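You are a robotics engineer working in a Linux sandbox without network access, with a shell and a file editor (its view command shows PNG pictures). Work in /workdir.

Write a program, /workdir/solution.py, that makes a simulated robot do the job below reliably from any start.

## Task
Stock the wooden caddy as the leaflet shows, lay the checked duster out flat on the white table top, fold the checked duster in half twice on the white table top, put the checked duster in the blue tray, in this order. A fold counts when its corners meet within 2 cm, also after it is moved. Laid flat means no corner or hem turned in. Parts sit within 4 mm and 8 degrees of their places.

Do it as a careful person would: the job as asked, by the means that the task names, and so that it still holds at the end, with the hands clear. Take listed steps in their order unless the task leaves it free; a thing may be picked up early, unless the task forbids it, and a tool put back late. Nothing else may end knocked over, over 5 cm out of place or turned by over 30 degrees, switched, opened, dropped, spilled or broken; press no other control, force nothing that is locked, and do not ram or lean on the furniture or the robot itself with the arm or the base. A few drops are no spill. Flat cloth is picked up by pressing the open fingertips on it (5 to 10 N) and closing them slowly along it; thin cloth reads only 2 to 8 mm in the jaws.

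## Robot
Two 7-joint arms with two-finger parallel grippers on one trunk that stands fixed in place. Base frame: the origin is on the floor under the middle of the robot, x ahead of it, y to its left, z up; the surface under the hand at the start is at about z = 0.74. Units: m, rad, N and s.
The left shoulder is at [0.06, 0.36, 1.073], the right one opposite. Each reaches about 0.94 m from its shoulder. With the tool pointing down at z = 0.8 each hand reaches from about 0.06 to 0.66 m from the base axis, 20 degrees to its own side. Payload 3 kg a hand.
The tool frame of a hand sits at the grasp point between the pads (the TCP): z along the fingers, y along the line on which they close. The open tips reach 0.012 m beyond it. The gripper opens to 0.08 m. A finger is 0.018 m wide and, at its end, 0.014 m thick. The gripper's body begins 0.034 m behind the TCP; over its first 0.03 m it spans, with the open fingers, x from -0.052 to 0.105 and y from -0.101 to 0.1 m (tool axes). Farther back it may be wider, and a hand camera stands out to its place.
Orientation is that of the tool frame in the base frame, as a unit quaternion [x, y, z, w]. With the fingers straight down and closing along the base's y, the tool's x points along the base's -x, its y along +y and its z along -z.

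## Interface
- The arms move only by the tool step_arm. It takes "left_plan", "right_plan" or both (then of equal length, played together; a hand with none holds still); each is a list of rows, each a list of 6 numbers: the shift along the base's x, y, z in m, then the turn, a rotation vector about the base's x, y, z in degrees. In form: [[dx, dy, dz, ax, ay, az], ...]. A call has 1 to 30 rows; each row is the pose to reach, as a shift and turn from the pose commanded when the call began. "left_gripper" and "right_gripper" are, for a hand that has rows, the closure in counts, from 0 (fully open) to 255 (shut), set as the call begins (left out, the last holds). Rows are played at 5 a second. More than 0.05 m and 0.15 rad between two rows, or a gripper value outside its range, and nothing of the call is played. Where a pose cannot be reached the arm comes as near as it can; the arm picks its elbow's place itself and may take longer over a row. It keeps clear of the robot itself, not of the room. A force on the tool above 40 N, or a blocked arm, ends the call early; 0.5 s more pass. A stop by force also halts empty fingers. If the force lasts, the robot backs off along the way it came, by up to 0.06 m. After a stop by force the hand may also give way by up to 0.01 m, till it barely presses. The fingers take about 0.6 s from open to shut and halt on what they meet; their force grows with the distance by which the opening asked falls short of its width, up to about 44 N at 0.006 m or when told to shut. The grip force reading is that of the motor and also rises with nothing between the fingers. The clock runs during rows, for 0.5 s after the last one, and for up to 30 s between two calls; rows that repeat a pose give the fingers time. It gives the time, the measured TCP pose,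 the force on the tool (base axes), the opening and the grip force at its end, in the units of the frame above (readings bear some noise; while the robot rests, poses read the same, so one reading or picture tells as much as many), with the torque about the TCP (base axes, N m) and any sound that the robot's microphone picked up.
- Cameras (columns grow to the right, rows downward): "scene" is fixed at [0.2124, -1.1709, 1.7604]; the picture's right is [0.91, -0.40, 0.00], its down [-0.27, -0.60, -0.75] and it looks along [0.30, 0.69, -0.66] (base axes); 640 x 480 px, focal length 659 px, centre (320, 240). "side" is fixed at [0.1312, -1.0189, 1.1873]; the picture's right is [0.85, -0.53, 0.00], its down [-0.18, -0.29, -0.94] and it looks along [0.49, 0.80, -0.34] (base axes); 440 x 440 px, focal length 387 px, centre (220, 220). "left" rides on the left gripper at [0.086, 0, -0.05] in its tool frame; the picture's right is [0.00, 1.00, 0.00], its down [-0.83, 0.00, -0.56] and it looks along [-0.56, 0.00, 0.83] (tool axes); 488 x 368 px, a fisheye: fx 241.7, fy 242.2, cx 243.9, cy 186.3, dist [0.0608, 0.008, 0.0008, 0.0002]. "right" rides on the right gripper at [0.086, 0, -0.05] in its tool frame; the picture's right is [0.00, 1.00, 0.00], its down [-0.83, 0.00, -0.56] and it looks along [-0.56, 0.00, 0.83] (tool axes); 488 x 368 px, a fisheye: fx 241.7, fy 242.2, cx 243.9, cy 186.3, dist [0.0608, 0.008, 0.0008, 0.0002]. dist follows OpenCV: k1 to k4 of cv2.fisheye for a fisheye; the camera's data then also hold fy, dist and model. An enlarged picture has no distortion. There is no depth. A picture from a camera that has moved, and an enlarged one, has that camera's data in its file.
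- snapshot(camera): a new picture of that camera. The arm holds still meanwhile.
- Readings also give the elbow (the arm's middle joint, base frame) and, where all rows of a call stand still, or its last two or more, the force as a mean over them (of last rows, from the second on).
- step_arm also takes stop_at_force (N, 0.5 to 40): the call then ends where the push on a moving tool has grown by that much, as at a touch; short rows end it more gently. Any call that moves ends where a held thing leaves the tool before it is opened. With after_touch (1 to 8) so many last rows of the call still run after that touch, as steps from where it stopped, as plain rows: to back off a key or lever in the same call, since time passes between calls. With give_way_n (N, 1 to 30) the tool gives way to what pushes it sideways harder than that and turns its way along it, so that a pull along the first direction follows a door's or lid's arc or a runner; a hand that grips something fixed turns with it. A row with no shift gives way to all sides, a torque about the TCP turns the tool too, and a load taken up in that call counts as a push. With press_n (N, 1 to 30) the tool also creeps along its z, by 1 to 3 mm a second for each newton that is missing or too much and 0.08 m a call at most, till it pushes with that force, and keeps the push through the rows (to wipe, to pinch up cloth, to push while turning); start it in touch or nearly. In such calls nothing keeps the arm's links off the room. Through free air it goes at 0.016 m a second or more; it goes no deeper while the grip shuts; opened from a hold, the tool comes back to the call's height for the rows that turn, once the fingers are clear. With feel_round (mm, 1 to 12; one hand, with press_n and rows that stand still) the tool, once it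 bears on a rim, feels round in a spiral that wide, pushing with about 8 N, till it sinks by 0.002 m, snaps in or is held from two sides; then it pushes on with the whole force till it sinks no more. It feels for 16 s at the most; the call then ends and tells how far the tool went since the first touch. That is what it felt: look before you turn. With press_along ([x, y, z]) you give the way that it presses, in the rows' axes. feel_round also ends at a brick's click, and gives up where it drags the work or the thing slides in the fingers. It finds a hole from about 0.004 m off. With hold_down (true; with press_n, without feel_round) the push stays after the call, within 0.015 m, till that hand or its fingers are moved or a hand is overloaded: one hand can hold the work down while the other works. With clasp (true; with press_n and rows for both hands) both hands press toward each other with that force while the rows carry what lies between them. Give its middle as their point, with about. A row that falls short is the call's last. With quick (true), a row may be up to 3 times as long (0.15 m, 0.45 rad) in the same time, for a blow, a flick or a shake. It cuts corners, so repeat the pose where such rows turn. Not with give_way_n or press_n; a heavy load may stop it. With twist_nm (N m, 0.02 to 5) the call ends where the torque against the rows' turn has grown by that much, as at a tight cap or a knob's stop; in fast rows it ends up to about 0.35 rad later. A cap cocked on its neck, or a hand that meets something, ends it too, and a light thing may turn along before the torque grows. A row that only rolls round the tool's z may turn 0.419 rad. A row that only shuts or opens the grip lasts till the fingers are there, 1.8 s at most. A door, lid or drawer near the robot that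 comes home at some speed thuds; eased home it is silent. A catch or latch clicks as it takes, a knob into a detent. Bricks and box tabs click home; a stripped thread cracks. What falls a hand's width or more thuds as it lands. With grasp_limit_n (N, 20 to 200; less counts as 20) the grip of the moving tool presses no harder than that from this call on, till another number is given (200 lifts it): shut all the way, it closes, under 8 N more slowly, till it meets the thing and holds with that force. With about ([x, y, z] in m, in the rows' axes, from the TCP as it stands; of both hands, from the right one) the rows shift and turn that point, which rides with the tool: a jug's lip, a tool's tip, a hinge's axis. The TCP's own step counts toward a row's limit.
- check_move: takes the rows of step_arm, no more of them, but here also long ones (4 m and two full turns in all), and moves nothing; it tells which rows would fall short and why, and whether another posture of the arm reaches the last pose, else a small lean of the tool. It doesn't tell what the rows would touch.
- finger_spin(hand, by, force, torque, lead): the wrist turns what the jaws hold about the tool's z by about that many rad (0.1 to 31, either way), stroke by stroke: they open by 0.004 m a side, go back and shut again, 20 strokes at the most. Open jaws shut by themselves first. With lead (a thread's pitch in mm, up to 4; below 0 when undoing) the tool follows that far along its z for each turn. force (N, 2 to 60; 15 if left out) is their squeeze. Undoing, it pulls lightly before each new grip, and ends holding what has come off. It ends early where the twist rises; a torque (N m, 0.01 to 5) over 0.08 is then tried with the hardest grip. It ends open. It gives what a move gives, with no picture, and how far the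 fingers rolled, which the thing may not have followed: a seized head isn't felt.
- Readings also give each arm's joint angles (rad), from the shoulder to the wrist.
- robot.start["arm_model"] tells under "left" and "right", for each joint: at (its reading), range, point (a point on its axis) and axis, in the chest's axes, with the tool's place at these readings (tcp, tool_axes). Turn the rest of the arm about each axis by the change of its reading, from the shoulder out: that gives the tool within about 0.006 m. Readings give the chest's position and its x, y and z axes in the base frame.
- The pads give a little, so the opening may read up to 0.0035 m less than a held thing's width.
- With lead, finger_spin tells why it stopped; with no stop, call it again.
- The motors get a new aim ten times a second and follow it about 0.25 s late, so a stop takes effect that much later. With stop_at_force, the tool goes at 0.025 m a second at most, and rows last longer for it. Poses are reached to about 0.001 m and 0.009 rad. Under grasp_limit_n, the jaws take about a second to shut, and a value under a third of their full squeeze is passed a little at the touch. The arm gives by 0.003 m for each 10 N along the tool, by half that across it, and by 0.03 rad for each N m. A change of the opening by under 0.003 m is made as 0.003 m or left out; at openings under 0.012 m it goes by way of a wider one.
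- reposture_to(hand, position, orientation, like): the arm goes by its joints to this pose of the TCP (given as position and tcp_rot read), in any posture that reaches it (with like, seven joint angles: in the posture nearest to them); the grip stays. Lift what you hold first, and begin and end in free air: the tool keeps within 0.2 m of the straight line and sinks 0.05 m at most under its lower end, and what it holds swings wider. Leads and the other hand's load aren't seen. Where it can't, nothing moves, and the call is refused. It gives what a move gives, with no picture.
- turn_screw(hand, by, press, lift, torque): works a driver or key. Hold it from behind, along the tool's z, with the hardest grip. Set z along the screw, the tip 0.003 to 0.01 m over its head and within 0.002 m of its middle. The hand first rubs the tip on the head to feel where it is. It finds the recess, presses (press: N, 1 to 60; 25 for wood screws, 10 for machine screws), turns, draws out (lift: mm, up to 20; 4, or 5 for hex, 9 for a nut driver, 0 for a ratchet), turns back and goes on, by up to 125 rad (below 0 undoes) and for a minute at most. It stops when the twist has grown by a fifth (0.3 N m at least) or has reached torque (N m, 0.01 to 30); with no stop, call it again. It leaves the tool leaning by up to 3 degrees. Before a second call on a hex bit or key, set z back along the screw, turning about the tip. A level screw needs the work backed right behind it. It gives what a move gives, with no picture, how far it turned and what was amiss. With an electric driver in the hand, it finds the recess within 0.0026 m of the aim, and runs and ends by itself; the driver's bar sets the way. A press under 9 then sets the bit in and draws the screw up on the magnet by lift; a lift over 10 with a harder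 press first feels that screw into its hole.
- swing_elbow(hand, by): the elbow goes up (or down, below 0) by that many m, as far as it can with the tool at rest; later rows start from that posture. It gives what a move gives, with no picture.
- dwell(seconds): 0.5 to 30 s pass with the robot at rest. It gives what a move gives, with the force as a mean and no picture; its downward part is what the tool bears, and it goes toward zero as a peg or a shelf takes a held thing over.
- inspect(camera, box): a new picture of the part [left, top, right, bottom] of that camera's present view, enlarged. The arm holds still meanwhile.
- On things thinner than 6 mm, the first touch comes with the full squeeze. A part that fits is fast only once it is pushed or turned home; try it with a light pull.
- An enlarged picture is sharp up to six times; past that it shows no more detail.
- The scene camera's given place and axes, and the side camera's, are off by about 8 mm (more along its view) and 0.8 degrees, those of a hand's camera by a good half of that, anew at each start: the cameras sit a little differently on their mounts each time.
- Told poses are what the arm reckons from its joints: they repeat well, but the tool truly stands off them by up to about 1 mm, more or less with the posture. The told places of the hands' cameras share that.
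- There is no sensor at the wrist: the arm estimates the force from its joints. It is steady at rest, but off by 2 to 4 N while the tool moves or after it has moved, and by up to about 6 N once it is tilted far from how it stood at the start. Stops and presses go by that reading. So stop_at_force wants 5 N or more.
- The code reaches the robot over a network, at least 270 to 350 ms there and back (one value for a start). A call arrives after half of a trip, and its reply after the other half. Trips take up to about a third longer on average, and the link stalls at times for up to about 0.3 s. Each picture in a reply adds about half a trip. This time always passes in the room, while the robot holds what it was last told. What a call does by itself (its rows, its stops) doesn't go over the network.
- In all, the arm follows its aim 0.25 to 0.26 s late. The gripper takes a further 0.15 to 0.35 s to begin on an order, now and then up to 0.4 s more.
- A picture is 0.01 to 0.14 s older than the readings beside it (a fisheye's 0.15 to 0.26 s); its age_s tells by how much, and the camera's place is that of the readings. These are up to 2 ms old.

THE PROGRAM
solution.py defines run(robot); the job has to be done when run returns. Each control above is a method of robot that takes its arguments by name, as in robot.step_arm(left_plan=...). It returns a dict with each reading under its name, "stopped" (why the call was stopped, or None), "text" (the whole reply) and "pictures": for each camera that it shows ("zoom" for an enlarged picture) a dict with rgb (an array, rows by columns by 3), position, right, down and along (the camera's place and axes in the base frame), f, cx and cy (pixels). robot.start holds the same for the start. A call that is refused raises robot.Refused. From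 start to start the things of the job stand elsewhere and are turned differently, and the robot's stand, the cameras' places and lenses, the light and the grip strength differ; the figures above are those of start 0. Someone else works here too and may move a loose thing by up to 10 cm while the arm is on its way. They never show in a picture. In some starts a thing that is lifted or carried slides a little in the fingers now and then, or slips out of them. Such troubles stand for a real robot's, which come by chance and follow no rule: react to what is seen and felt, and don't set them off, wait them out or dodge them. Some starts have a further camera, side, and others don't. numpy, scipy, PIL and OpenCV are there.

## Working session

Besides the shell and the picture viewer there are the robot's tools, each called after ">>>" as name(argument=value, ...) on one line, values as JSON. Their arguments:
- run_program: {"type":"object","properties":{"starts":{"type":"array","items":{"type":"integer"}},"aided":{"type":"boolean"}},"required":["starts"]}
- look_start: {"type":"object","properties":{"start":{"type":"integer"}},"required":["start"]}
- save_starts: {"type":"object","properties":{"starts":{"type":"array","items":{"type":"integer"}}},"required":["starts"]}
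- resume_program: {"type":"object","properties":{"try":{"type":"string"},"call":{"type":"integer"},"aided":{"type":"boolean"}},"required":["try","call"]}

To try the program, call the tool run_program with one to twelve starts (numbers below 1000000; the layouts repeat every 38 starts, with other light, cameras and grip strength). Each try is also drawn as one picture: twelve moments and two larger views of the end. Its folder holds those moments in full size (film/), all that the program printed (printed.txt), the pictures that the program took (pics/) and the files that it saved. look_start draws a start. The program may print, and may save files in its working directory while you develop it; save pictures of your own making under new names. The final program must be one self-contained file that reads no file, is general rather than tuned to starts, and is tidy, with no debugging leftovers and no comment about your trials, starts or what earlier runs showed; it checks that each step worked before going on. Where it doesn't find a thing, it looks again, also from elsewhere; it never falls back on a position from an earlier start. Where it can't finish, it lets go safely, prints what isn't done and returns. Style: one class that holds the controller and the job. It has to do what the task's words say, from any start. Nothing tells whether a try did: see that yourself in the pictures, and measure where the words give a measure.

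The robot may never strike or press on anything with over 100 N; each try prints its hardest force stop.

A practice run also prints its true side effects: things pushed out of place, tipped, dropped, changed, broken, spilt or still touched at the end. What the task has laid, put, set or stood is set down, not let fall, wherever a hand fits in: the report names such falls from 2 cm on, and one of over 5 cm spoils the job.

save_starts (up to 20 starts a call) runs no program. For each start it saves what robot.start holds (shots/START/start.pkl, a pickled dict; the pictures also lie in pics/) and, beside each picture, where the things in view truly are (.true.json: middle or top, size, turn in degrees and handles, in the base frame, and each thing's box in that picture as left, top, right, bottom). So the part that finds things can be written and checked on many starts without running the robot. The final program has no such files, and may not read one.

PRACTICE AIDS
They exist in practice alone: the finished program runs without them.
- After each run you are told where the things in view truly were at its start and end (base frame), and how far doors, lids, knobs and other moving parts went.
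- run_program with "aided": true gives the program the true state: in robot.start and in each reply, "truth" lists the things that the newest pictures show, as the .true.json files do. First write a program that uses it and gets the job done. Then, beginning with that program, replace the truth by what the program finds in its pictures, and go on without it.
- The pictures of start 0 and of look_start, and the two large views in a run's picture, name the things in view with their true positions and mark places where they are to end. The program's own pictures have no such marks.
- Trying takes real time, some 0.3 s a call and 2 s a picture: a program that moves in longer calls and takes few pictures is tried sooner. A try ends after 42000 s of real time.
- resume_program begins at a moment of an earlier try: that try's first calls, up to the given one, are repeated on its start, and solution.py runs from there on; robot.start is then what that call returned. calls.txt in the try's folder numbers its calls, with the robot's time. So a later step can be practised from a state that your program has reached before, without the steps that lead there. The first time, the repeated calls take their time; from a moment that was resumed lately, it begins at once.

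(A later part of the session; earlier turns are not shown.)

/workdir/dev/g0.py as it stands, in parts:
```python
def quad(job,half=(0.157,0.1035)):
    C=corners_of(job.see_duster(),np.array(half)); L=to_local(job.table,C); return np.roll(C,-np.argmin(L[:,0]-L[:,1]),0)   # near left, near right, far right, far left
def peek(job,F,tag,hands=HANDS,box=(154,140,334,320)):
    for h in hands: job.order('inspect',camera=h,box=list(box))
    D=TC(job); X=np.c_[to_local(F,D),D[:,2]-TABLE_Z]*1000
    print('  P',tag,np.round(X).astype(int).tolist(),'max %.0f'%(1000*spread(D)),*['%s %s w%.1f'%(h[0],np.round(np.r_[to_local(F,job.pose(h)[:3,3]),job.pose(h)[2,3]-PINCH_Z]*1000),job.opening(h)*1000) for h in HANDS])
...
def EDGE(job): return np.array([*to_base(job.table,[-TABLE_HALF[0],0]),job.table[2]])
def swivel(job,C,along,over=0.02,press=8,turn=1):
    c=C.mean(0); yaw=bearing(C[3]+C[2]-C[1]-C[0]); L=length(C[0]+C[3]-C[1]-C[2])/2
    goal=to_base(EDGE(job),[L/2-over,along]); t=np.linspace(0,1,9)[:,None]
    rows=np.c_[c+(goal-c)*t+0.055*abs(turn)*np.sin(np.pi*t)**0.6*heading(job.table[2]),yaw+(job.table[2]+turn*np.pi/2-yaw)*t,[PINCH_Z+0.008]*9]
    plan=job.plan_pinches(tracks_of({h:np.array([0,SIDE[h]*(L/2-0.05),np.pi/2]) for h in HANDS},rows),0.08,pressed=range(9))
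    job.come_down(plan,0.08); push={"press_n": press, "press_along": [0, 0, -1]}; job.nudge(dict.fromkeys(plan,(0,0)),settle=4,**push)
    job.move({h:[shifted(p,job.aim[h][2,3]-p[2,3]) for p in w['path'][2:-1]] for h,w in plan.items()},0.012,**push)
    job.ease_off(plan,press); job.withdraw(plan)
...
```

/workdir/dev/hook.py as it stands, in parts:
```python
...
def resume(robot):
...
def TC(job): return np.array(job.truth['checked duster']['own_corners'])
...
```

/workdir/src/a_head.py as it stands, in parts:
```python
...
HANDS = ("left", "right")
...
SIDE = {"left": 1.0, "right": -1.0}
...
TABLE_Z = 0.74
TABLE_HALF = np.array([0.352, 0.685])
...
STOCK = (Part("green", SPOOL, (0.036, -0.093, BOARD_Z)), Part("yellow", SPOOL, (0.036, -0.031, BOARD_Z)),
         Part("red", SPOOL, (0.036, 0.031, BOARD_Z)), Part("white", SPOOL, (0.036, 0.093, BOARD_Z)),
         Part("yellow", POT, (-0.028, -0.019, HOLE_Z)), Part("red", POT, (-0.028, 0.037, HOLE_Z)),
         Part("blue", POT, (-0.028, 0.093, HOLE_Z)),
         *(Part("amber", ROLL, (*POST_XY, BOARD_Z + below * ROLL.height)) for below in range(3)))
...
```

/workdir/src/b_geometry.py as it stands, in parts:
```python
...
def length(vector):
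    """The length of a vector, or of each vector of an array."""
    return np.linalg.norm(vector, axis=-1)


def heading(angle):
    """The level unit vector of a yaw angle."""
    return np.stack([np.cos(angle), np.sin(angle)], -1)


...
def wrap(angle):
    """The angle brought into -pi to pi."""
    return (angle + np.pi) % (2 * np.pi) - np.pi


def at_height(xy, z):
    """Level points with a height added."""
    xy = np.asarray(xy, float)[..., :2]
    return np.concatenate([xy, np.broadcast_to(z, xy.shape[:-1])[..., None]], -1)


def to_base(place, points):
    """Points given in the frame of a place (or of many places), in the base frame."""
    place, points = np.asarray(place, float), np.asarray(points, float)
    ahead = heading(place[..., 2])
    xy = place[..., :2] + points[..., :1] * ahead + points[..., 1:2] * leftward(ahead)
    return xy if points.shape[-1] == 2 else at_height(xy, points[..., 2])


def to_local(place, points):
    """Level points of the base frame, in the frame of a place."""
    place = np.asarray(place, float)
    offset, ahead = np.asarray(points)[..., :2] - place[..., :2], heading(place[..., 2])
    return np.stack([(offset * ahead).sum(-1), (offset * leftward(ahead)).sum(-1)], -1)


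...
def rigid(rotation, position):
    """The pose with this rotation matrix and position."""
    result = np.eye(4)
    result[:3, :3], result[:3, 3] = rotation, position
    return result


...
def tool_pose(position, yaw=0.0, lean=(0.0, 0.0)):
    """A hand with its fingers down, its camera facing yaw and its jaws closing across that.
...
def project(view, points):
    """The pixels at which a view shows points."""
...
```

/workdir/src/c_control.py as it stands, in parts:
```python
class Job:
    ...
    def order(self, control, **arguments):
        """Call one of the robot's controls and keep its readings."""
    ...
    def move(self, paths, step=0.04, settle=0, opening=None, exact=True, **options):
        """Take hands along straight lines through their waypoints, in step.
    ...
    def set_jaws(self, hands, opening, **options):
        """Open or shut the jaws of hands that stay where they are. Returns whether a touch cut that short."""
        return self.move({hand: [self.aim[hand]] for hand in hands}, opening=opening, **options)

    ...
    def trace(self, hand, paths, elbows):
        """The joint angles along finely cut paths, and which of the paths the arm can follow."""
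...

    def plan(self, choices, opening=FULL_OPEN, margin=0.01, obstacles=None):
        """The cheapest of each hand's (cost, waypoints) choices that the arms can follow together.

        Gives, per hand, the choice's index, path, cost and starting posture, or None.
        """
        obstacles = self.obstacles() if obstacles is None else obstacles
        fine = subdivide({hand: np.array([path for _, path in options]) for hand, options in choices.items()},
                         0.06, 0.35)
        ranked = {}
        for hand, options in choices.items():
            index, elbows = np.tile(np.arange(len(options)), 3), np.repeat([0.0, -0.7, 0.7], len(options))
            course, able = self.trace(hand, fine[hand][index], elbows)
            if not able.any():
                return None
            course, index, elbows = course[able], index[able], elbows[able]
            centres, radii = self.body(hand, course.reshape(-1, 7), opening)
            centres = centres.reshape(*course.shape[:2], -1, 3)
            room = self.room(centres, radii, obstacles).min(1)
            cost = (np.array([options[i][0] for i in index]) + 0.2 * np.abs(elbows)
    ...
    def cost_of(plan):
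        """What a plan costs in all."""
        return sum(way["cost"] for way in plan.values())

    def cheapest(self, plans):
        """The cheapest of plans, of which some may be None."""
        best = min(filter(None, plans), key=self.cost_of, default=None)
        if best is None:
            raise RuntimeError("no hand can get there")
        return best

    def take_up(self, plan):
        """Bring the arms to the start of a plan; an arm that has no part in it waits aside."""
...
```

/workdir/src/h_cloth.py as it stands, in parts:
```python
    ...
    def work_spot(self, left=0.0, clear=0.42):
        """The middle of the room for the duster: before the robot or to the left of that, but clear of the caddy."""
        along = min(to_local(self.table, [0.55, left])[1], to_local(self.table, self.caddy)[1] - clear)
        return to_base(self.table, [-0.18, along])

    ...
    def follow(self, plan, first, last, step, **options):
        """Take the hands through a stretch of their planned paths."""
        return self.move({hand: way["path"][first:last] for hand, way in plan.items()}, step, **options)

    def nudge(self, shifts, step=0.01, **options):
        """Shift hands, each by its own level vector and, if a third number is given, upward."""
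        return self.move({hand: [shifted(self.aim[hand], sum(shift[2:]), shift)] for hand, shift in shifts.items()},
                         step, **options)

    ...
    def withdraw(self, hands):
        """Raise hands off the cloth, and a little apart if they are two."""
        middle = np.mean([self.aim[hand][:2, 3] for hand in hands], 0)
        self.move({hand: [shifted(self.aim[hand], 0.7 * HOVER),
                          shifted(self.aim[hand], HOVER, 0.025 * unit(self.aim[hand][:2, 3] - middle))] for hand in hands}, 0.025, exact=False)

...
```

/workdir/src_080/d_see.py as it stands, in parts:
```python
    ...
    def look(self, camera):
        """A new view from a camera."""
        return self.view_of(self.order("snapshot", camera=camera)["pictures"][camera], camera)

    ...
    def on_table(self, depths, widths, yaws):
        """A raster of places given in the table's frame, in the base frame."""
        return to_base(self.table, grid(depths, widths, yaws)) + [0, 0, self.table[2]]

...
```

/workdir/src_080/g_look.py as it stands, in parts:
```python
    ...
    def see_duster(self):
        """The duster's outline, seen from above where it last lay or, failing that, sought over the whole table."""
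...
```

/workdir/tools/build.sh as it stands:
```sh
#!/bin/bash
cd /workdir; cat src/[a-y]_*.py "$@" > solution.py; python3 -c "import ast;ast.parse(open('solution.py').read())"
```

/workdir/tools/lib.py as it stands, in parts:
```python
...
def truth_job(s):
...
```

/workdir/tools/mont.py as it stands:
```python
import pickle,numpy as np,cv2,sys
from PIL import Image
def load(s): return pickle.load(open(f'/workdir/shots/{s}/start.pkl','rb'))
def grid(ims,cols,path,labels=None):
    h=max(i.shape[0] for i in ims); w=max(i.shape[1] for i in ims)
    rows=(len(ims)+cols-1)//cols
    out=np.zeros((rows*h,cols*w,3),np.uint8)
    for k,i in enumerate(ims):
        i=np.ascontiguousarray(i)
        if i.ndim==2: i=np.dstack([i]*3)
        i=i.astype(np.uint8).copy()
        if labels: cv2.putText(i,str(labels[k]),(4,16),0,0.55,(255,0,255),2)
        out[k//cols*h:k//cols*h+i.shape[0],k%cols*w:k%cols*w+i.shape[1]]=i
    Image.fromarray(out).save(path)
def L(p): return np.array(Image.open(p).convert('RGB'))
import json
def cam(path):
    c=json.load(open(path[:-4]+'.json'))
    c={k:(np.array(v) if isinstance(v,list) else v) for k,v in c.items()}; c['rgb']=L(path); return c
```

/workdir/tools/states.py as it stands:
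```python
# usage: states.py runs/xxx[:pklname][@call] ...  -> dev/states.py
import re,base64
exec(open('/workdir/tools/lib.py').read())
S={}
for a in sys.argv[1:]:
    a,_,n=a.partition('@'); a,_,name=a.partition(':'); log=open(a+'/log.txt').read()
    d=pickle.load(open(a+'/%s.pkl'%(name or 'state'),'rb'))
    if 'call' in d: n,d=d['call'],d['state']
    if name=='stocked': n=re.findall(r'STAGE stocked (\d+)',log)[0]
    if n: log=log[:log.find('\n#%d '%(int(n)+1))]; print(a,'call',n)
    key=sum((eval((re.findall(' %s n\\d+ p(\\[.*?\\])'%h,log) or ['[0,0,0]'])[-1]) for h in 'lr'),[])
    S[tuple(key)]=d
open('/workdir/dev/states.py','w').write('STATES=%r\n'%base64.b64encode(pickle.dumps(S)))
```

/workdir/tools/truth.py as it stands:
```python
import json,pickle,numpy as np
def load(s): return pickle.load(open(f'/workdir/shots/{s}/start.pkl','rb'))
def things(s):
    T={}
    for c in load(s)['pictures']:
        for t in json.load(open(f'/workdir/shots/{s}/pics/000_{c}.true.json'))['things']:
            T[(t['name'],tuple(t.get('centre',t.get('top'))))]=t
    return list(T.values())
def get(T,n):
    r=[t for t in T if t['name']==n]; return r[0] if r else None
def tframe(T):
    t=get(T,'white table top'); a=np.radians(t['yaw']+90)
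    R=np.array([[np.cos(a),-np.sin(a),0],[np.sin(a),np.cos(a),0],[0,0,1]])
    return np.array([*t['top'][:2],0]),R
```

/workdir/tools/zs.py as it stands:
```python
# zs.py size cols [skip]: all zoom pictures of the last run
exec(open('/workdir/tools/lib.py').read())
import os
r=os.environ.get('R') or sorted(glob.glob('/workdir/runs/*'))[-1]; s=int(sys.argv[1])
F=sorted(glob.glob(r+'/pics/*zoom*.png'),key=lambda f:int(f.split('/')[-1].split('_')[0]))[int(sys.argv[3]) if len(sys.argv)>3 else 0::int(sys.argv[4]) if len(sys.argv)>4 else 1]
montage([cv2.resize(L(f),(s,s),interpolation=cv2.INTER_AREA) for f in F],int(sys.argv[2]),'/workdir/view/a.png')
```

```bash
cd /workdir && cat > /tmp/t.py <<'E'
exec(open('/workdir/tools/lib.py').read()); exec(open('/workdir/dev/g0.py').read())
for s in range(38):
    T=TR.things(s); t=TR.get(T,'white table top'); cc=lambda t:t.get('centre',t.get('top')); tb=np.array([*cc(t)[:2],np.radians(t['yaw']+90)]); E=np.array([*to_base(tb,[-TABLE_HALF[0],0]),tb[2]])
    f=lambda p:'%d,%d'%tuple(100*to_local(E,p))
    print(s,'y%.0f'%np.degrees(wrap(tb[2])),'L',f([0.06,0.36]),'R',f([0.06,-0.36]),'c',f(cc(TR.get(T,'wooden caddy'))),'t',f(cc(TR.get(T,'tray'))),end=' | ' if s%2==0 else '\n')
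j=truth_job(0)
# max tilt toward +x as a function of the place relative to the right shoulder
for dx in (0.2,0.24,0.28,0.32,0.36,0.4):
    row=[]
    for dy in (0.0,0.1,0.15,0.2,0.25,0.3,0.35):
        best=-9
        for tilt in np.arange(0,0.85,0.1):
            P=np.array([[tool_pose([0.06+dx-0.02,-0.36+dy,0.735],f*np.pi/2,(tilt,ly))] for f in (1,-1) for ly in (0,0.2,0.4)])
            if any(j.trace('right',P,np.full(len(P),e))[1].any() for e in (0,-0.7,0.7,-1.3,1.3)): best=tilt
        row.append(best)
    print(dx,np.round(row,1))
E
python3 /tmp/t.py
```

```text
0 y2 L -29,47 R -31,-23 c 29,31 t 23,-38 | 1 y-10 L -39,36 R -26,-34 c 30,35 t 33,-41
2 y12 L -30,38 R -45,-31 c 30,40 t 23,-38 | 3 y4 L -35,48 R -40,-23 c 34,36 t 21,-38
4 y2 L -34,46 R -36,-25 c 30,35 t 31,-43 | 5 y7 L -24,43 R -33,-27 c 29,39 t 27,-39
6 y-11 L -39,38 R -26,-32 c 34,40 t 21,-34 | 7 y-2 L -31,47 R -28,-24 c 28,36 t 20,-37
8 y-3 L -43,36 R -39,-35 c 33,42 t 31,-45 | 9 y-10 L -37,22 R -24,-48 c 30,40 t 32,-41
10 y-33 L -58,37 R -19,-22 c 31,40 t 31,-43 | 11 y-11 L -43,39 R -29,-30 c 29,40 t 22,-42
12 y-8 L -37,37 R -27,-33 c 34,34 t 20,-27 | 13 y13 L -23,41 R -39,-29 c 35,38 t 32,-38
14 y-13 L -38,39 R -22,-30 c 34,42 t 32,-45 | 15 y-3 L -40,36 R -36,-35 c 31,31 t 24,-31
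16 y-14 L -36,38 R -18,-31 c 30,42 t 25,-35 | 17 y5 L -29,44 R -36,-26 c 33,35 t 30,-35
18 y4 L -23,36 R -28,-34 c 28,27 t 28,-38 | 19 y12 L -25,46 R -40,-24 c 30,27 t 26,-41
20 y3 L -23,41 R -27,-30 c 31,35 t 20,-31 | 21 y-3 L -35,35 R -31,-36 c 28,35 t 32,-35
22 y-6 L -40,38 R -32,-33 c 36,40 t 23,-40 | 23 y-7 L -28,43 R -19,-27 c 35,33 t 21,-43
24 y-11 L -33,40 R -20,-30 c 35,41 t 32,-28 | 25 y-15 L -40,33 R -21,-35 c 29,44 t 29,-36
26 y-7 L -32,10 R -23,-61 c 36,38 t 26,-27 | 27 y12 L -26,23 R -41,-47 c 30,40 t 32,-33
28 y-4 L -41,41 R -36,-30 c 32,33 t 20,-32 | 29 y-4 L -28,48 R -23,-22 c 32,30 t 27,-32
30 y-9 L -36,46 R -25,-24 c 30,40 t 30,-30 | 31 y-5 L -28,43 R -22,-27 c 32,35 t 21,-36
32 y4 L -30,39 R -35,-31 c 28,44 t 27,-30 | 33 y0 L -41,43 R -41,-28 c 32,29 t 22,-28
34 y13 L -20,37 R -37,-32 c 33,39 t 27,-45 | 35 y12 L -26,43 R -41,-26 c 31,29 t 21,-41
36 y12 L -19,30 R -34,-40 c 30,42 t 23,-32 | 37 y0 L -36,48 R -36,-23 c 35,26 t 20,-41
0.2 [0.5 0.8 0.8 0.8 0.8 0.8 0.8]
0.24 [0.8 0.8 0.8 0.8 0.8 0.8 0.8]
0.28 [0.8 0.3 0.8 0.8 0.8 0.8 0.8]
0.32 [0.8 0.8 0.8 0.8 0.8 0.8 0.8]
0.36 [0.8 0.3 0.3 0.8 0.8 0.8 0.8]
0.4 [0.8 0.3 0.4 0.7 0.8 0.8 0.8]
```

```bash
cd /workdir && sed -i 's/index, elbows = np.tile(np.arange(len(options)), 3), np.repeat(\[0.0, -0.7, 0.7\], len(options))/index, elbows = np.tile(np.arange(len(options)), len(swings)), np.repeat(swings, len(options))/; s/def plan(self, choices, opening=FULL_OPEN, margin=0.01, obstacles=None):/def plan(self, choices, opening=FULL_OPEN, margin=0.01, obstacles=None, swings=(0.0, -0.7, 0.7)):/' src/c_control.py && cat > tools/edge.py <<'E'
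exec(open('/workdir/tools/lib.py').read()); exec(open('/workdir/dev/g0.py').read())
def lip2(j,depth,along,z,tilt,flip,w,lean):
    P=tool_pose([0,0,0],j.table[2]+flip*np.pi/2,to_base([0,0,j.table[2]],[tilt,lean])); up=P[:3,1]*np.sign(P[:2,1]@heading(j.table[2]))
    return rigid(P[:3,:3],at_height(to_base(j.table,[depth-TABLE_HALF[0],along]),TABLE_Z+z)-0.012*P[:3,2]+w/2*up)
for s in map(int,sys.argv[1:]):
    j=truth_job(s); j.loose=[]; j.seated=list(STOCK); j.tray=j.on_table([-0.15],[-0.54],[0.0])[0]; al=to_local(j.table,j.work_spot(0,0.36))[1]
    msg='%d al %.2f'%(s,al)
    for tilt in (0.25,0.4,0.55):
        rows=[(-0.03,0.05,tilt,.08),(-0.03,-0.02,tilt,.08),(-0.003,-0.02,tilt,.08),(0.01,0.004,min(tilt,0.25),0),(0.15,0.13,0,0),(0.285,0.008,0.1,0)]
        p=j.plan({h:[(abs(ln),[lip2(j,d,al+SIDE[h]*0.088,z,t,f,w,-SIDE[h]*ln) for d,z,t,w in rows]) for f in (1,-1) for ln in (0,0.2,0.4)] for h in HANDS},0.07,0.0,swings=(0,-.5,.5,-1,1,-1.4,1.4))
        msg+=' | %.1f %s'%(j.cost_of(p),[(int(w['index']),round(float(w['posture'][2]),1),round(float(w['posture'][5]),1)) for w in p.values()]) if p else ' | -'
    print(msg,flush=True)
E
(python3 tools/edge.py 0 1 2 3 5 8 9 10 & python3 tools/edge.py 16 18 23 26 27 29 33 34 36; wait)
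```

```text
16 al 0.06 | 0.3 [(4, 0.3, -0.2), (0, -0.3, 0.2)] | 0.4 [(3, -1.1, -0.2), (1, 0.8, 0.3)] | -
0 al -0.04 | 0.4 [(4, -0.3, -0.0), (0, -0.9, -0.2)] | 0.5 [(3, -0.4, 0.3), (5, 0.2, 0.3)] | 0.5 [(3, -0.6, 0.3), (5, 0.1, 0.4)]
18 al -0.08 | 0.4 [(4, -0.6, -0.2), (0, 0.4, 0.1)] | 0.5 [(4, -1.1, -0.3), (0, 0.8, 0.3)] | 0.6 [(4, 0.9, 0.6), (0, 1.0, 0.4)]
1 al -0.00 | 0.4 [(4, 0.1, -0.1), (0, 0.2, 0.2)] | 0.4 [(4, -0.4, -0.3), (0, 0.3, 0.3)] | -
23 al -0.02 | 0.6 [(3, -0.3, 0.2), (5, -0.4, 0.3)] | - | -
2 al -0.06 | 0.3 [(4, -0.3, -0.1), (0, -0.2, 0.0)] | 0.3 [(3, -0.6, 0.1), (1, 0.3, -0.3)] | -
26 al -0.19 | 0.3 [(4, 0.5, -0.3), (0, -0.4, 0.1)] | - | -
3 al 0.01 | 0.3 [(4, -0.1, -0.1), (0, -0.4, -0.1)] | 0.3 [(4, -0.6, -0.2), (0, -0.8, -0.3)] | 0.5 [(4, -1.0, -0.3), (0, 0.4, 0.3)]
27 al -0.22 | 0.3 [(3, -0.4, 0.2), (1, 0.5, -0.2)] | 0.3 [(4, -1.0, -0.3), (0, -0.8, -0.3)] | -
5 al 0.02 | 0.3 [(3, -0.4, 0.1), (1, 0.5, -0.3)] | - | -
29 al -0.06 | - | - | -
8 al 0.03 | 0.3 [(3, -0.3, 0.1), (1, 0.1, -0.1)] | 0.3 [(4, -0.1, -0.3), (0, -0.7, -0.0)] | -
33 al -0.07 | 0.3 [(4, -0.1, 0.0), (0, -0.3, -0.1)] | 0.3 [(4, -0.4, -0.1), (0, -0.7, -0.3)] | -
9 al -0.04 | 0.3 [(4, 0.6, -0.2), (0, -0.4, 0.2)] | 0.5 [(3, -1.0, -0.3), (1, -1.0, -0.3)] | -
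34 al -0.09 | 0.3 [(3, -0.4, 0.2), (1, 0.8, -0.2)] | 0.6 [(3, -0.5, 0.3), (5, 0.1, 0.3)] | -
10 al 0.05 | - | - | -
36 al -0.15 | 0.3 [(3, -0.4, 0.2), (1, 0.8, -0.3)] | 0.6 [(3, -0.4, 0.3), (5, -0.1, 0.3)] | 0.6 [(4, -1.2, -0.3), (0, 0.3, 0.3)]
```

```bash
cd /workdir && cat >> dev/g0.py <<'E'
def lip2(j,depth,along,z,tilt,flip,w,lean):
    P=tool_pose([0,0,0],j.table[2]+flip*np.pi/2,to_base([0,0,j.table[2]],[tilt,lean])); up=P[:3,1]*np.sign(P[:2,1]@heading(j.table[2]))
    return rigid(P[:3,:3],at_height(to_base(j.table,[depth-TABLE_HALF[0],along]),TABLE_Z+z)-0.012*P[:3,2]+w/2*up)
def hem_take(job,C,tilt=0.25,w=0.08,low=-0.014,ins=(0.016,0.016),held=0.016):
    E=EDGE(job); X=to_local(E,C); P={}
    for h,near,far,i in (('left',X[0],X[3],-ins[1]),('right',X[1],X[2],ins[0])):
        a,b,D=near[1]+i,far[1]+i,far[0]-held; t=min(tilt,0.3)
        rows=[(-0.03,a,0.05,tilt,w),(-0.03,a,low,tilt,w),(-0.008,a,low,tilt,w),(-0.002,a,low+0.005,tilt,w),(-0.002,a,0.002,tilt,w),(0.01,a,0.003,t,w),(0.01,a,0.004,t,0),
              (0.025,a,0.035,t,0),(D/2,(a+b)/2,0.42*D,0,0),(D-0.03,b,0.04,0,0),(D,b,0.012,0,0)]
        P[h]=[(ln,[lip2(job,*r[:4],f,r[4],-SIDE[h]*ln) for r in rows]) for f in (1,-1) for ln in (0,0.2,0.4)]
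    plan=job.cheapest([job.plan(P,w,0.0,swings=(0,-.5,.5,-1,1,-1.4,1.4))]); print({h:(p['index'],p['posture']) for h,p in plan.items()},X.round(3).tolist())
    job.take_up(plan); job.follow(plan,0,2,0.015,opening=w); job.follow(plan,2,3,0.008); peek(job,E,'under'); job.follow(plan,3,5,0.004); peek(job,E,'hooked'); job.follow(plan,5,6,0.004); peek(job,E,'pushed')
    for s in np.linspace(0,1,6)[1:]:
        job.move({h:[rigid(p['path'][5][:3,:3],(1-s)*p['path'][5][:3,3]+s*p['path'][6][:3,3])] for h,p in plan.items()},0.004,opening=w*(1-s),grasp_limit_n=200)
    job.follow(plan,7,8,0.01); peek(job,E,'lifted'); return plan
E
cat > dev/g1.py <<'E'
def run(robot):
    job=resume(robot); job.loose=[]; print(job.table)
    try:
        C=quad(job); E=EDGE(job); swivel(job,C,-0.08,0.012); C=quad(job); peek(job,E,'turned',())
        plan=hem_take(job,C)
        job.follow(plan,8,None,0.012); peek(job,E,'over')
        job.set_jaws(plan,0.03); peek(job,E,'open'); job.nudge(dict.fromkeys(plan,(*(0.03*heading(E[2])),0.004))); job.withdraw(plan); peek(job,E,'free',()); job.see_duster()
    except Exception: traceback.print_exc(file=sys.stdout)
E
tools/build.sh dev/hook.py dev/states.py dev/g0.py dev/g1.py
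```

```text
(no output)
```

>>> resume_program(try="082_start148", call=161, aided=true)

```text
start 148: the program ran to its end; ended at 463 s after 48 calls; force stops 0; side effects: none; picture: runs/085_start148/film.png
truly, at the start (base frame, m): wooden caddy middle [0.583, 0.498, 0.78], turned -84.0 degrees; white sleeving spool middle [0.422, 0.678, 0.762], turned 2.0 degrees; red sleeving spool middle [0.338, 0.408, 0.762], turned 130.0 degrees; yellow sleeving spool middle [0.523, 0.294, 0.762], turned 134.0 degrees; green sleeving spool middle [0.435, 0.422, 0.762], turned 30.0 degrees; blue terminal pot middle [0.426, 0.219, 0.764], turned 130.0 degrees; red terminal pot middle [0.356, 0.329, 0.764], turned -94.0 degrees; yellow terminal pot middle [0.346, 0.612, 0.764], turned -7.0 degrees; amber tape roll middle [0.302, 0.492, 0.749], turned 161.0 degrees; amber tape roll middle [0.388, 0.544, 0.749], turned -90.0 degrees; amber tape roll middle [0.619, 0.704, 0.749], turned -160.0 degrees; checked duster middle [0.631, 0.011, 0.766], its own corners [[0.51, 0.058, 0.741], [0.594, 0.01, 0.741], [0.739, -0.057, 0.741], [0.566, -0.049, 0.743]], 21% lying open; white table top top [0.691, 0.121, 0.74], turned -77.0 degrees; tray top [0.722, -0.334, 0.744], turned -72.0 degrees
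truly, at the end (base frame, m): wooden caddy middle [0.583, 0.498, 0.78], turned -84.0 degrees; white sleeving spool middle [0.422, 0.678, 0.762], turned 2.0 degrees; red sleeving spool middle [0.338, 0.408, 0.762], turned 130.0 degrees; yellow sleeving spool middle [0.523, 0.294, 0.762], turned 134.0 degrees; green sleeving spool middle [0.435, 0.422, 0.762], turned 30.0 degrees; blue terminal pot middle [0.426, 0.219, 0.764], turned 130.0 degrees; red terminal pot middle [0.356, 0.329, 0.764], turned -94.0 degrees; yellow terminal pot middle [0.346, 0.612, 0.764], turned -7.0 degrees; amber tape roll middle [0.302, 0.492, 0.749], turned 161.0 degrees; amber tape roll middle [0.388, 0.544, 0.749], turned -90.0 degrees; amber tape roll middle [0.619, 0.704, 0.749], turned -160.0 degrees; checked duster middle [0.601, 0.013, 0.744], its own corners [[0.677, -0.083, 0.742], [0.708, -0.058, 0.741], [0.69, -0.058, 0.762], [0.673, -0.08, 0.741]], 28% lying open; white table top top [0.691, 0.121, 0.74], turned -77.0 degrees; tray top [0.659, -0.437, 0.744], turned -78.0 degrees
```

```bash
cd /workdir && r=$(ls -d runs/* | tail -1); grep -v '^#' $r/log.txt | cut -c1-260; python3 tools/zs.py 300 5 1
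```

```text
[0.692  0.1217 0.2143]
  DUSTER 1 [[0.461, -0.216], [0.395, 0.091], [0.394, 0.096], [0.461, -0.211]] adj [314.   5. 314.   5.] 0.748 0.51
  MOVED checked duster [0.523, -0.039, 0.742] [0.512, -0.003, 0.742] None None tilt None
  DUSTER 2 [[0.688, -0.066], [0.381, -0.131], [0.377, -0.13], [0.682, -0.066]] adj [314.   9. 312.   6.] 0.748 0.51
  P turned [[308, -183, 1], [-6, -181, 2], [-9, -179, -6], [302, -181, 1]] max 318 l [ 91. 491. 286.] w80.0 r [ 158. -119.  389.] w79.6
{'left': (np.int64(4), array([ 1.4755,  0.3194, -0.7145,  2.7857, -0.4687, -0.216 , -0.0643])), 'right': (np.int64(0), array([ 1.1583,  0.2536, -0.589 ,  2.764 , -0.6005, -0.082 , -0.5797]))} [[-0.01, 0.026], [-0.011, -0.183], [0.309, -0.186], [0.311, 0.025]]
  P under [[308, -183, 1], [-5, -180, 3], [-8, -179, -7], [302, -181, 1]] max 317 l [28. 14. -7.] w80.0 r [  27. -166.   -7.] w79.6
  P hooked [[308, -183, 1], [4, -177, 27], [3, -179, 9], [302, -181, 1]] max 306 l [34. 13.  9.] w80.0 r [  34. -167.    9.] w79.6
  P pushed [[308, -183, 1], [7, -171, 37], [9, -175, 16], [302, -181, 1]] max 304 l [44. 14. 11.] w80.0 r [  46. -166.   10.] w79.6
  P lifted [[289, -196, 2], [15, -171, 64], [23, -173, 39], [286, -192, 1]] max 282 l [22. 13. 32.] w2.6 r [  22. -167.   33.] w3.2
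  MOVED checked duster [0.504, -0.008, 0.748] [0.6, 0.013, 0.746] None None tilt None
  P over [[296, -195, 2], [290, -175, 43], [291, -176, 17], [293, -192, 1]] max 46 l [295.  11.  11.] w2.7 r [ 293. -169.   11.] w3.3
  P open [[294, -197, 2], [305, -159, 42], [292, -155, 37], [291, -193, 1]] max 56 l [295.  11.   9.] w29.7 r [ 293. -169.    9.] w30.3
  P free [[294, -197, 2], [329, -179, 1], [312, -175, 22], [291, -193, 1]] max 41 l [325.  37.  94.] w29.7 r [ 322. -194.   94.] w30.3
  DUSTER 3 [[0.677, -0.083], [0.708, -0.058], [0.69, -0.058], [0.673, -0.08]] adj [40. 28. 35.  5.] 0.762 0.28
```

View /workdir/view/a.png

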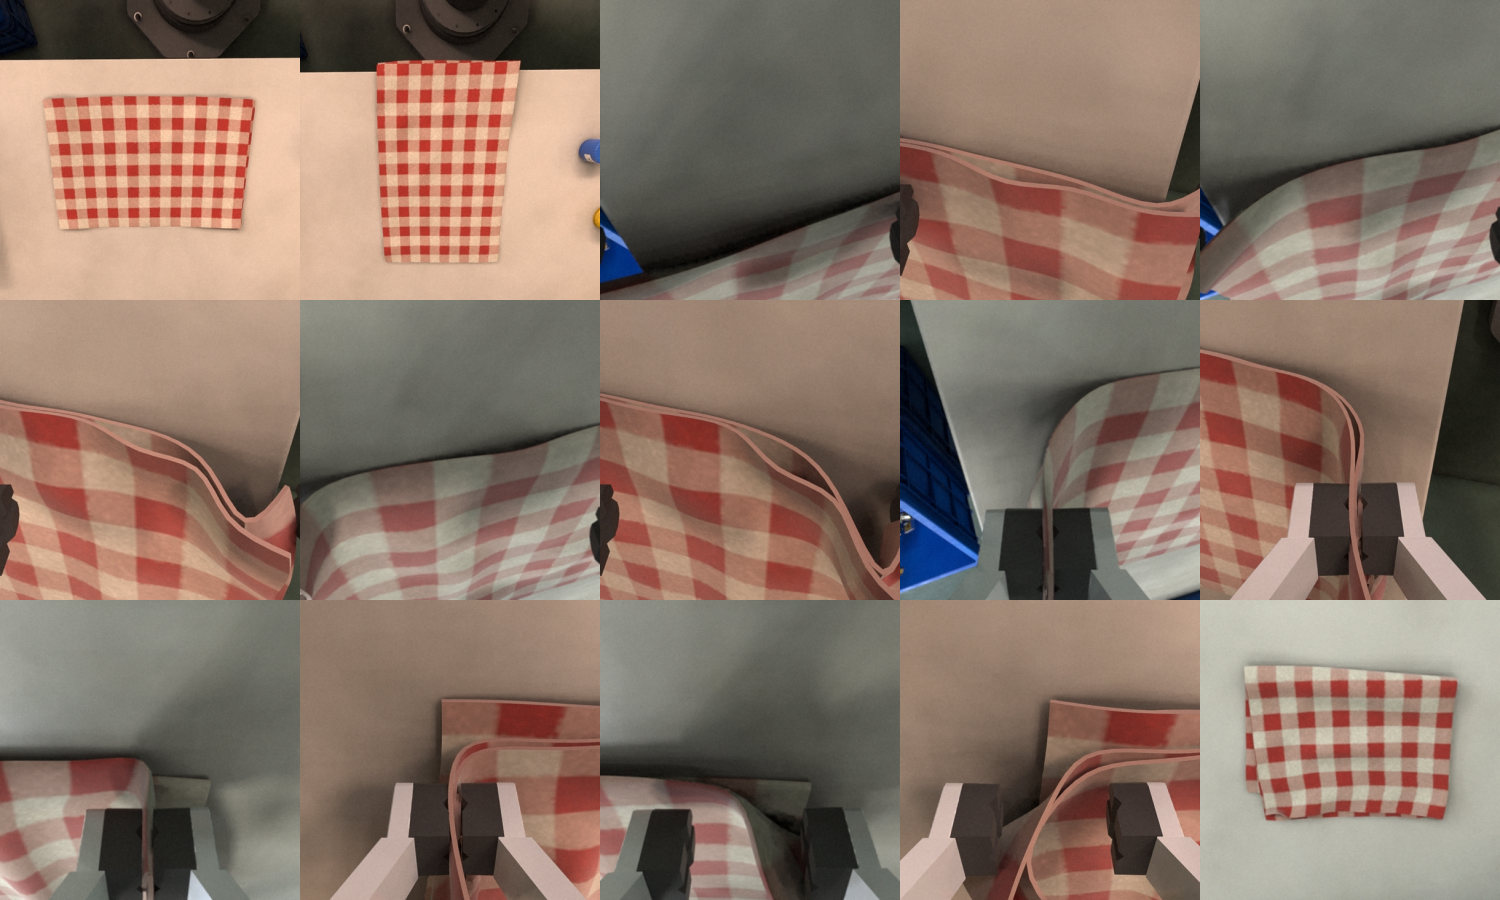

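```bash
cd /workdir && cat > dev/g1.py <<'E'
def run(robot):
    job=resume(robot); job.loose=[]; print(job.table)
    try:
        C=quad(job); E=EDGE(job); keep=job.ease_off
        def steps(plan,press):
            for k,s in enumerate([0]+[-0.004]*11+[0.004]*11):
                job.nudge(dict.fromkeys(plan,s*heading(E[2])),press_n=8,press_along=[0,0,-1])
                if 'side' not in job.saved: job.saved['side']=job.look('side' if 'side' in CAMS else 'scene')
                v=job.saved['side']; c=at_height(to_base(E,[0,-0.18]),TABLE_Z); half=0.06*v['focal'][0]/length(c-v['frame'][:3,3])
                job.order('inspect',camera='side' if 'side' in CAMS else 'scene',box=np.round(project(v,c)+[[-half],[half]]).astype(int).ravel().tolist())
                D=TC(job); print(k,np.round(np.c_[to_local(E,D)[:,0],D[:,2]-TABLE_Z]*1000).astype(int).tolist())
            keep(plan,press)
        job.ease_off=steps
        swivel(job,C,-0.08,-0.002)
    except Exception: traceback.print_exc(file=sys.stdout)
CAMS=()
E
tools/build.sh dev/hook.py dev/states.py dev/g0.py dev/g1.py
```

```text
(no output)
```

>>> resume_program(try="082_start148", call=161, aided=true)

```text
start 148: the program ran to its end; ended at 437 s after 57 calls; force stops 0; side effects: none; picture: runs/086_start148/film.png
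truly, at the start (base frame, m): wooden caddy middle [0.583, 0.498, 0.78], turned -84.0 degrees; white sleeving spool middle [0.422, 0.678, 0.762], turned 2.0 degrees; red sleeving spool middle [0.338, 0.408, 0.762], turned 130.0 degrees; yellow sleeving spool middle [0.523, 0.294, 0.762], turned 134.0 degrees; green sleeving spool middle [0.435, 0.422, 0.762], turned 30.0 degrees; blue terminal pot middle [0.426, 0.219, 0.764], turned 130.0 degrees; red terminal pot middle [0.356, 0.329, 0.764], turned -94.0 degrees; yellow terminal pot middle [0.346, 0.612, 0.764], turned -7.0 degrees; amber tape roll middle [0.302, 0.492, 0.749], turned 161.0 degrees; amber tape roll middle [0.388, 0.544, 0.749], turned -90.0 degrees; amber tape roll middle [0.619, 0.704, 0.749], turned -160.0 degrees; checked duster middle [0.631, 0.011, 0.766], its own corners [[0.51, 0.058, 0.741], [0.594, 0.01, 0.741], [0.739, -0.057, 0.741], [0.566, -0.049, 0.743]], 21% lying open; white table top top [0.691, 0.121, 0.74], turned -77.0 degrees; tray top [0.722, -0.334, 0.744], turned -72.0 degrees
truly, at the end (base frame, m): wooden caddy middle [0.583, 0.498, 0.78], turned -84.0 degrees; white sleeving spool middle [0.422, 0.678, 0.762], turned 2.0 degrees; red sleeving spool middle [0.338, 0.408, 0.762], turned 130.0 degrees; yellow sleeving spool middle [0.523, 0.294, 0.762], turned 134.0 degrees; green sleeving spool middle [0.435, 0.422, 0.762], turned 30.0 degrees; blue terminal pot middle [0.426, 0.219, 0.764], turned 130.0 degrees; red terminal pot middle [0.356, 0.329, 0.764], turned -94.0 degrees; yellow terminal pot middle [0.346, 0.612, 0.764], turned -7.0 degrees; amber tape roll middle [0.302, 0.492, 0.749], turned 161.0 degrees; amber tape roll middle [0.388, 0.544, 0.749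], turned -90.0 degrees; amber tape roll middle [0.619, 0.704, 0.749], turned -160.0 degrees; checked duster middle [0.524, 0.0, 0.742], its own corners [[0.701, -0.063, 0.741], [0.394, -0.129, 0.743], [0.388, -0.129, 0.741], [0.695, -0.062, 0.741]], 51% lying open; white table top top [0.691, 0.121, 0.74], turned -77.0 degrees; tray top [0.659, -0.437, 0.744], turned -78.0 degrees
```

```bash
cd /workdir && r=$(ls -d runs/* | tail -1); grep -v '^#' $r/log.txt | cut -c1-260; python3 tools/zs.py 180 8 1
```

```text
[0.692  0.1217 0.2143]
  DUSTER 1 [[0.461, -0.216], [0.395, 0.091], [0.394, 0.096], [0.461, -0.211]] adj [314.   5. 314.   5.] 0.748 0.51
  MOVED checked duster [0.523, -0.039, 0.742] [0.526, -0.001, 0.742] None None tilt None
0 [[324, 1], [9, 3], [4, 1], [318, 1]]
1 [[321, 1], [5, 3], [0, 1], [315, 1]]
2 [[316, 1], [1, 3], [-5, 0], [311, 1]]
3 [[312, 1], [-3, 3], [-8, -2], [308, 1]]
4 [[308, 1], [-7, 2], [-10, -7], [304, 1]]
5 [[305, 1], [-10, 0], [-10, -12], [299, 1]]
6 [[301, 1], [-14, -1], [-13, -13], [295, 1]]
7 [[296, 1], [-18, -4], [-16, -15], [291, 1]]
8 [[292, 1], [-21, -6], [-16, -24], [287, 1]]
9 [[288, 1], [-24, -8], [-1, -27], [283, 1]]
10 [[284, 1], [-28, -7], [-6, -27], [279, 1]]
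11 [[280, 1], [-30, -15], [-11, -30], [275, 1]]
12 [[282, 1], [-30, -9], [-10, -28], [276, 1]]
13 [[286, 1], [-26, -7], [-5, -27], [281, 1]]
14 [[290, 1], [-22, -7], [-1, -27], [284, 1]]
15 [[294, 1], [-20, -3], [-15, -18], [288, 1]]
16 [[298, 1], [-16, -2], [-13, -15], [292, 1]]
17 [[302, 1], [-12, 0], [-10, -13], [296, 1]]
18 [[306, 1], [-8, 0], [-7, -13], [300, 1]]
19 [[310, 1], [-4, 3], [-9, -5], [305, 1]]
20 [[313, 1], [0, 3], [-7, -1], [309, 1]]
21 [[317, 1], [3, 3], [-3, 0], [313, 1]]
22 [[322, 1], [7, 3], [1, 1], [316, 1]]
```

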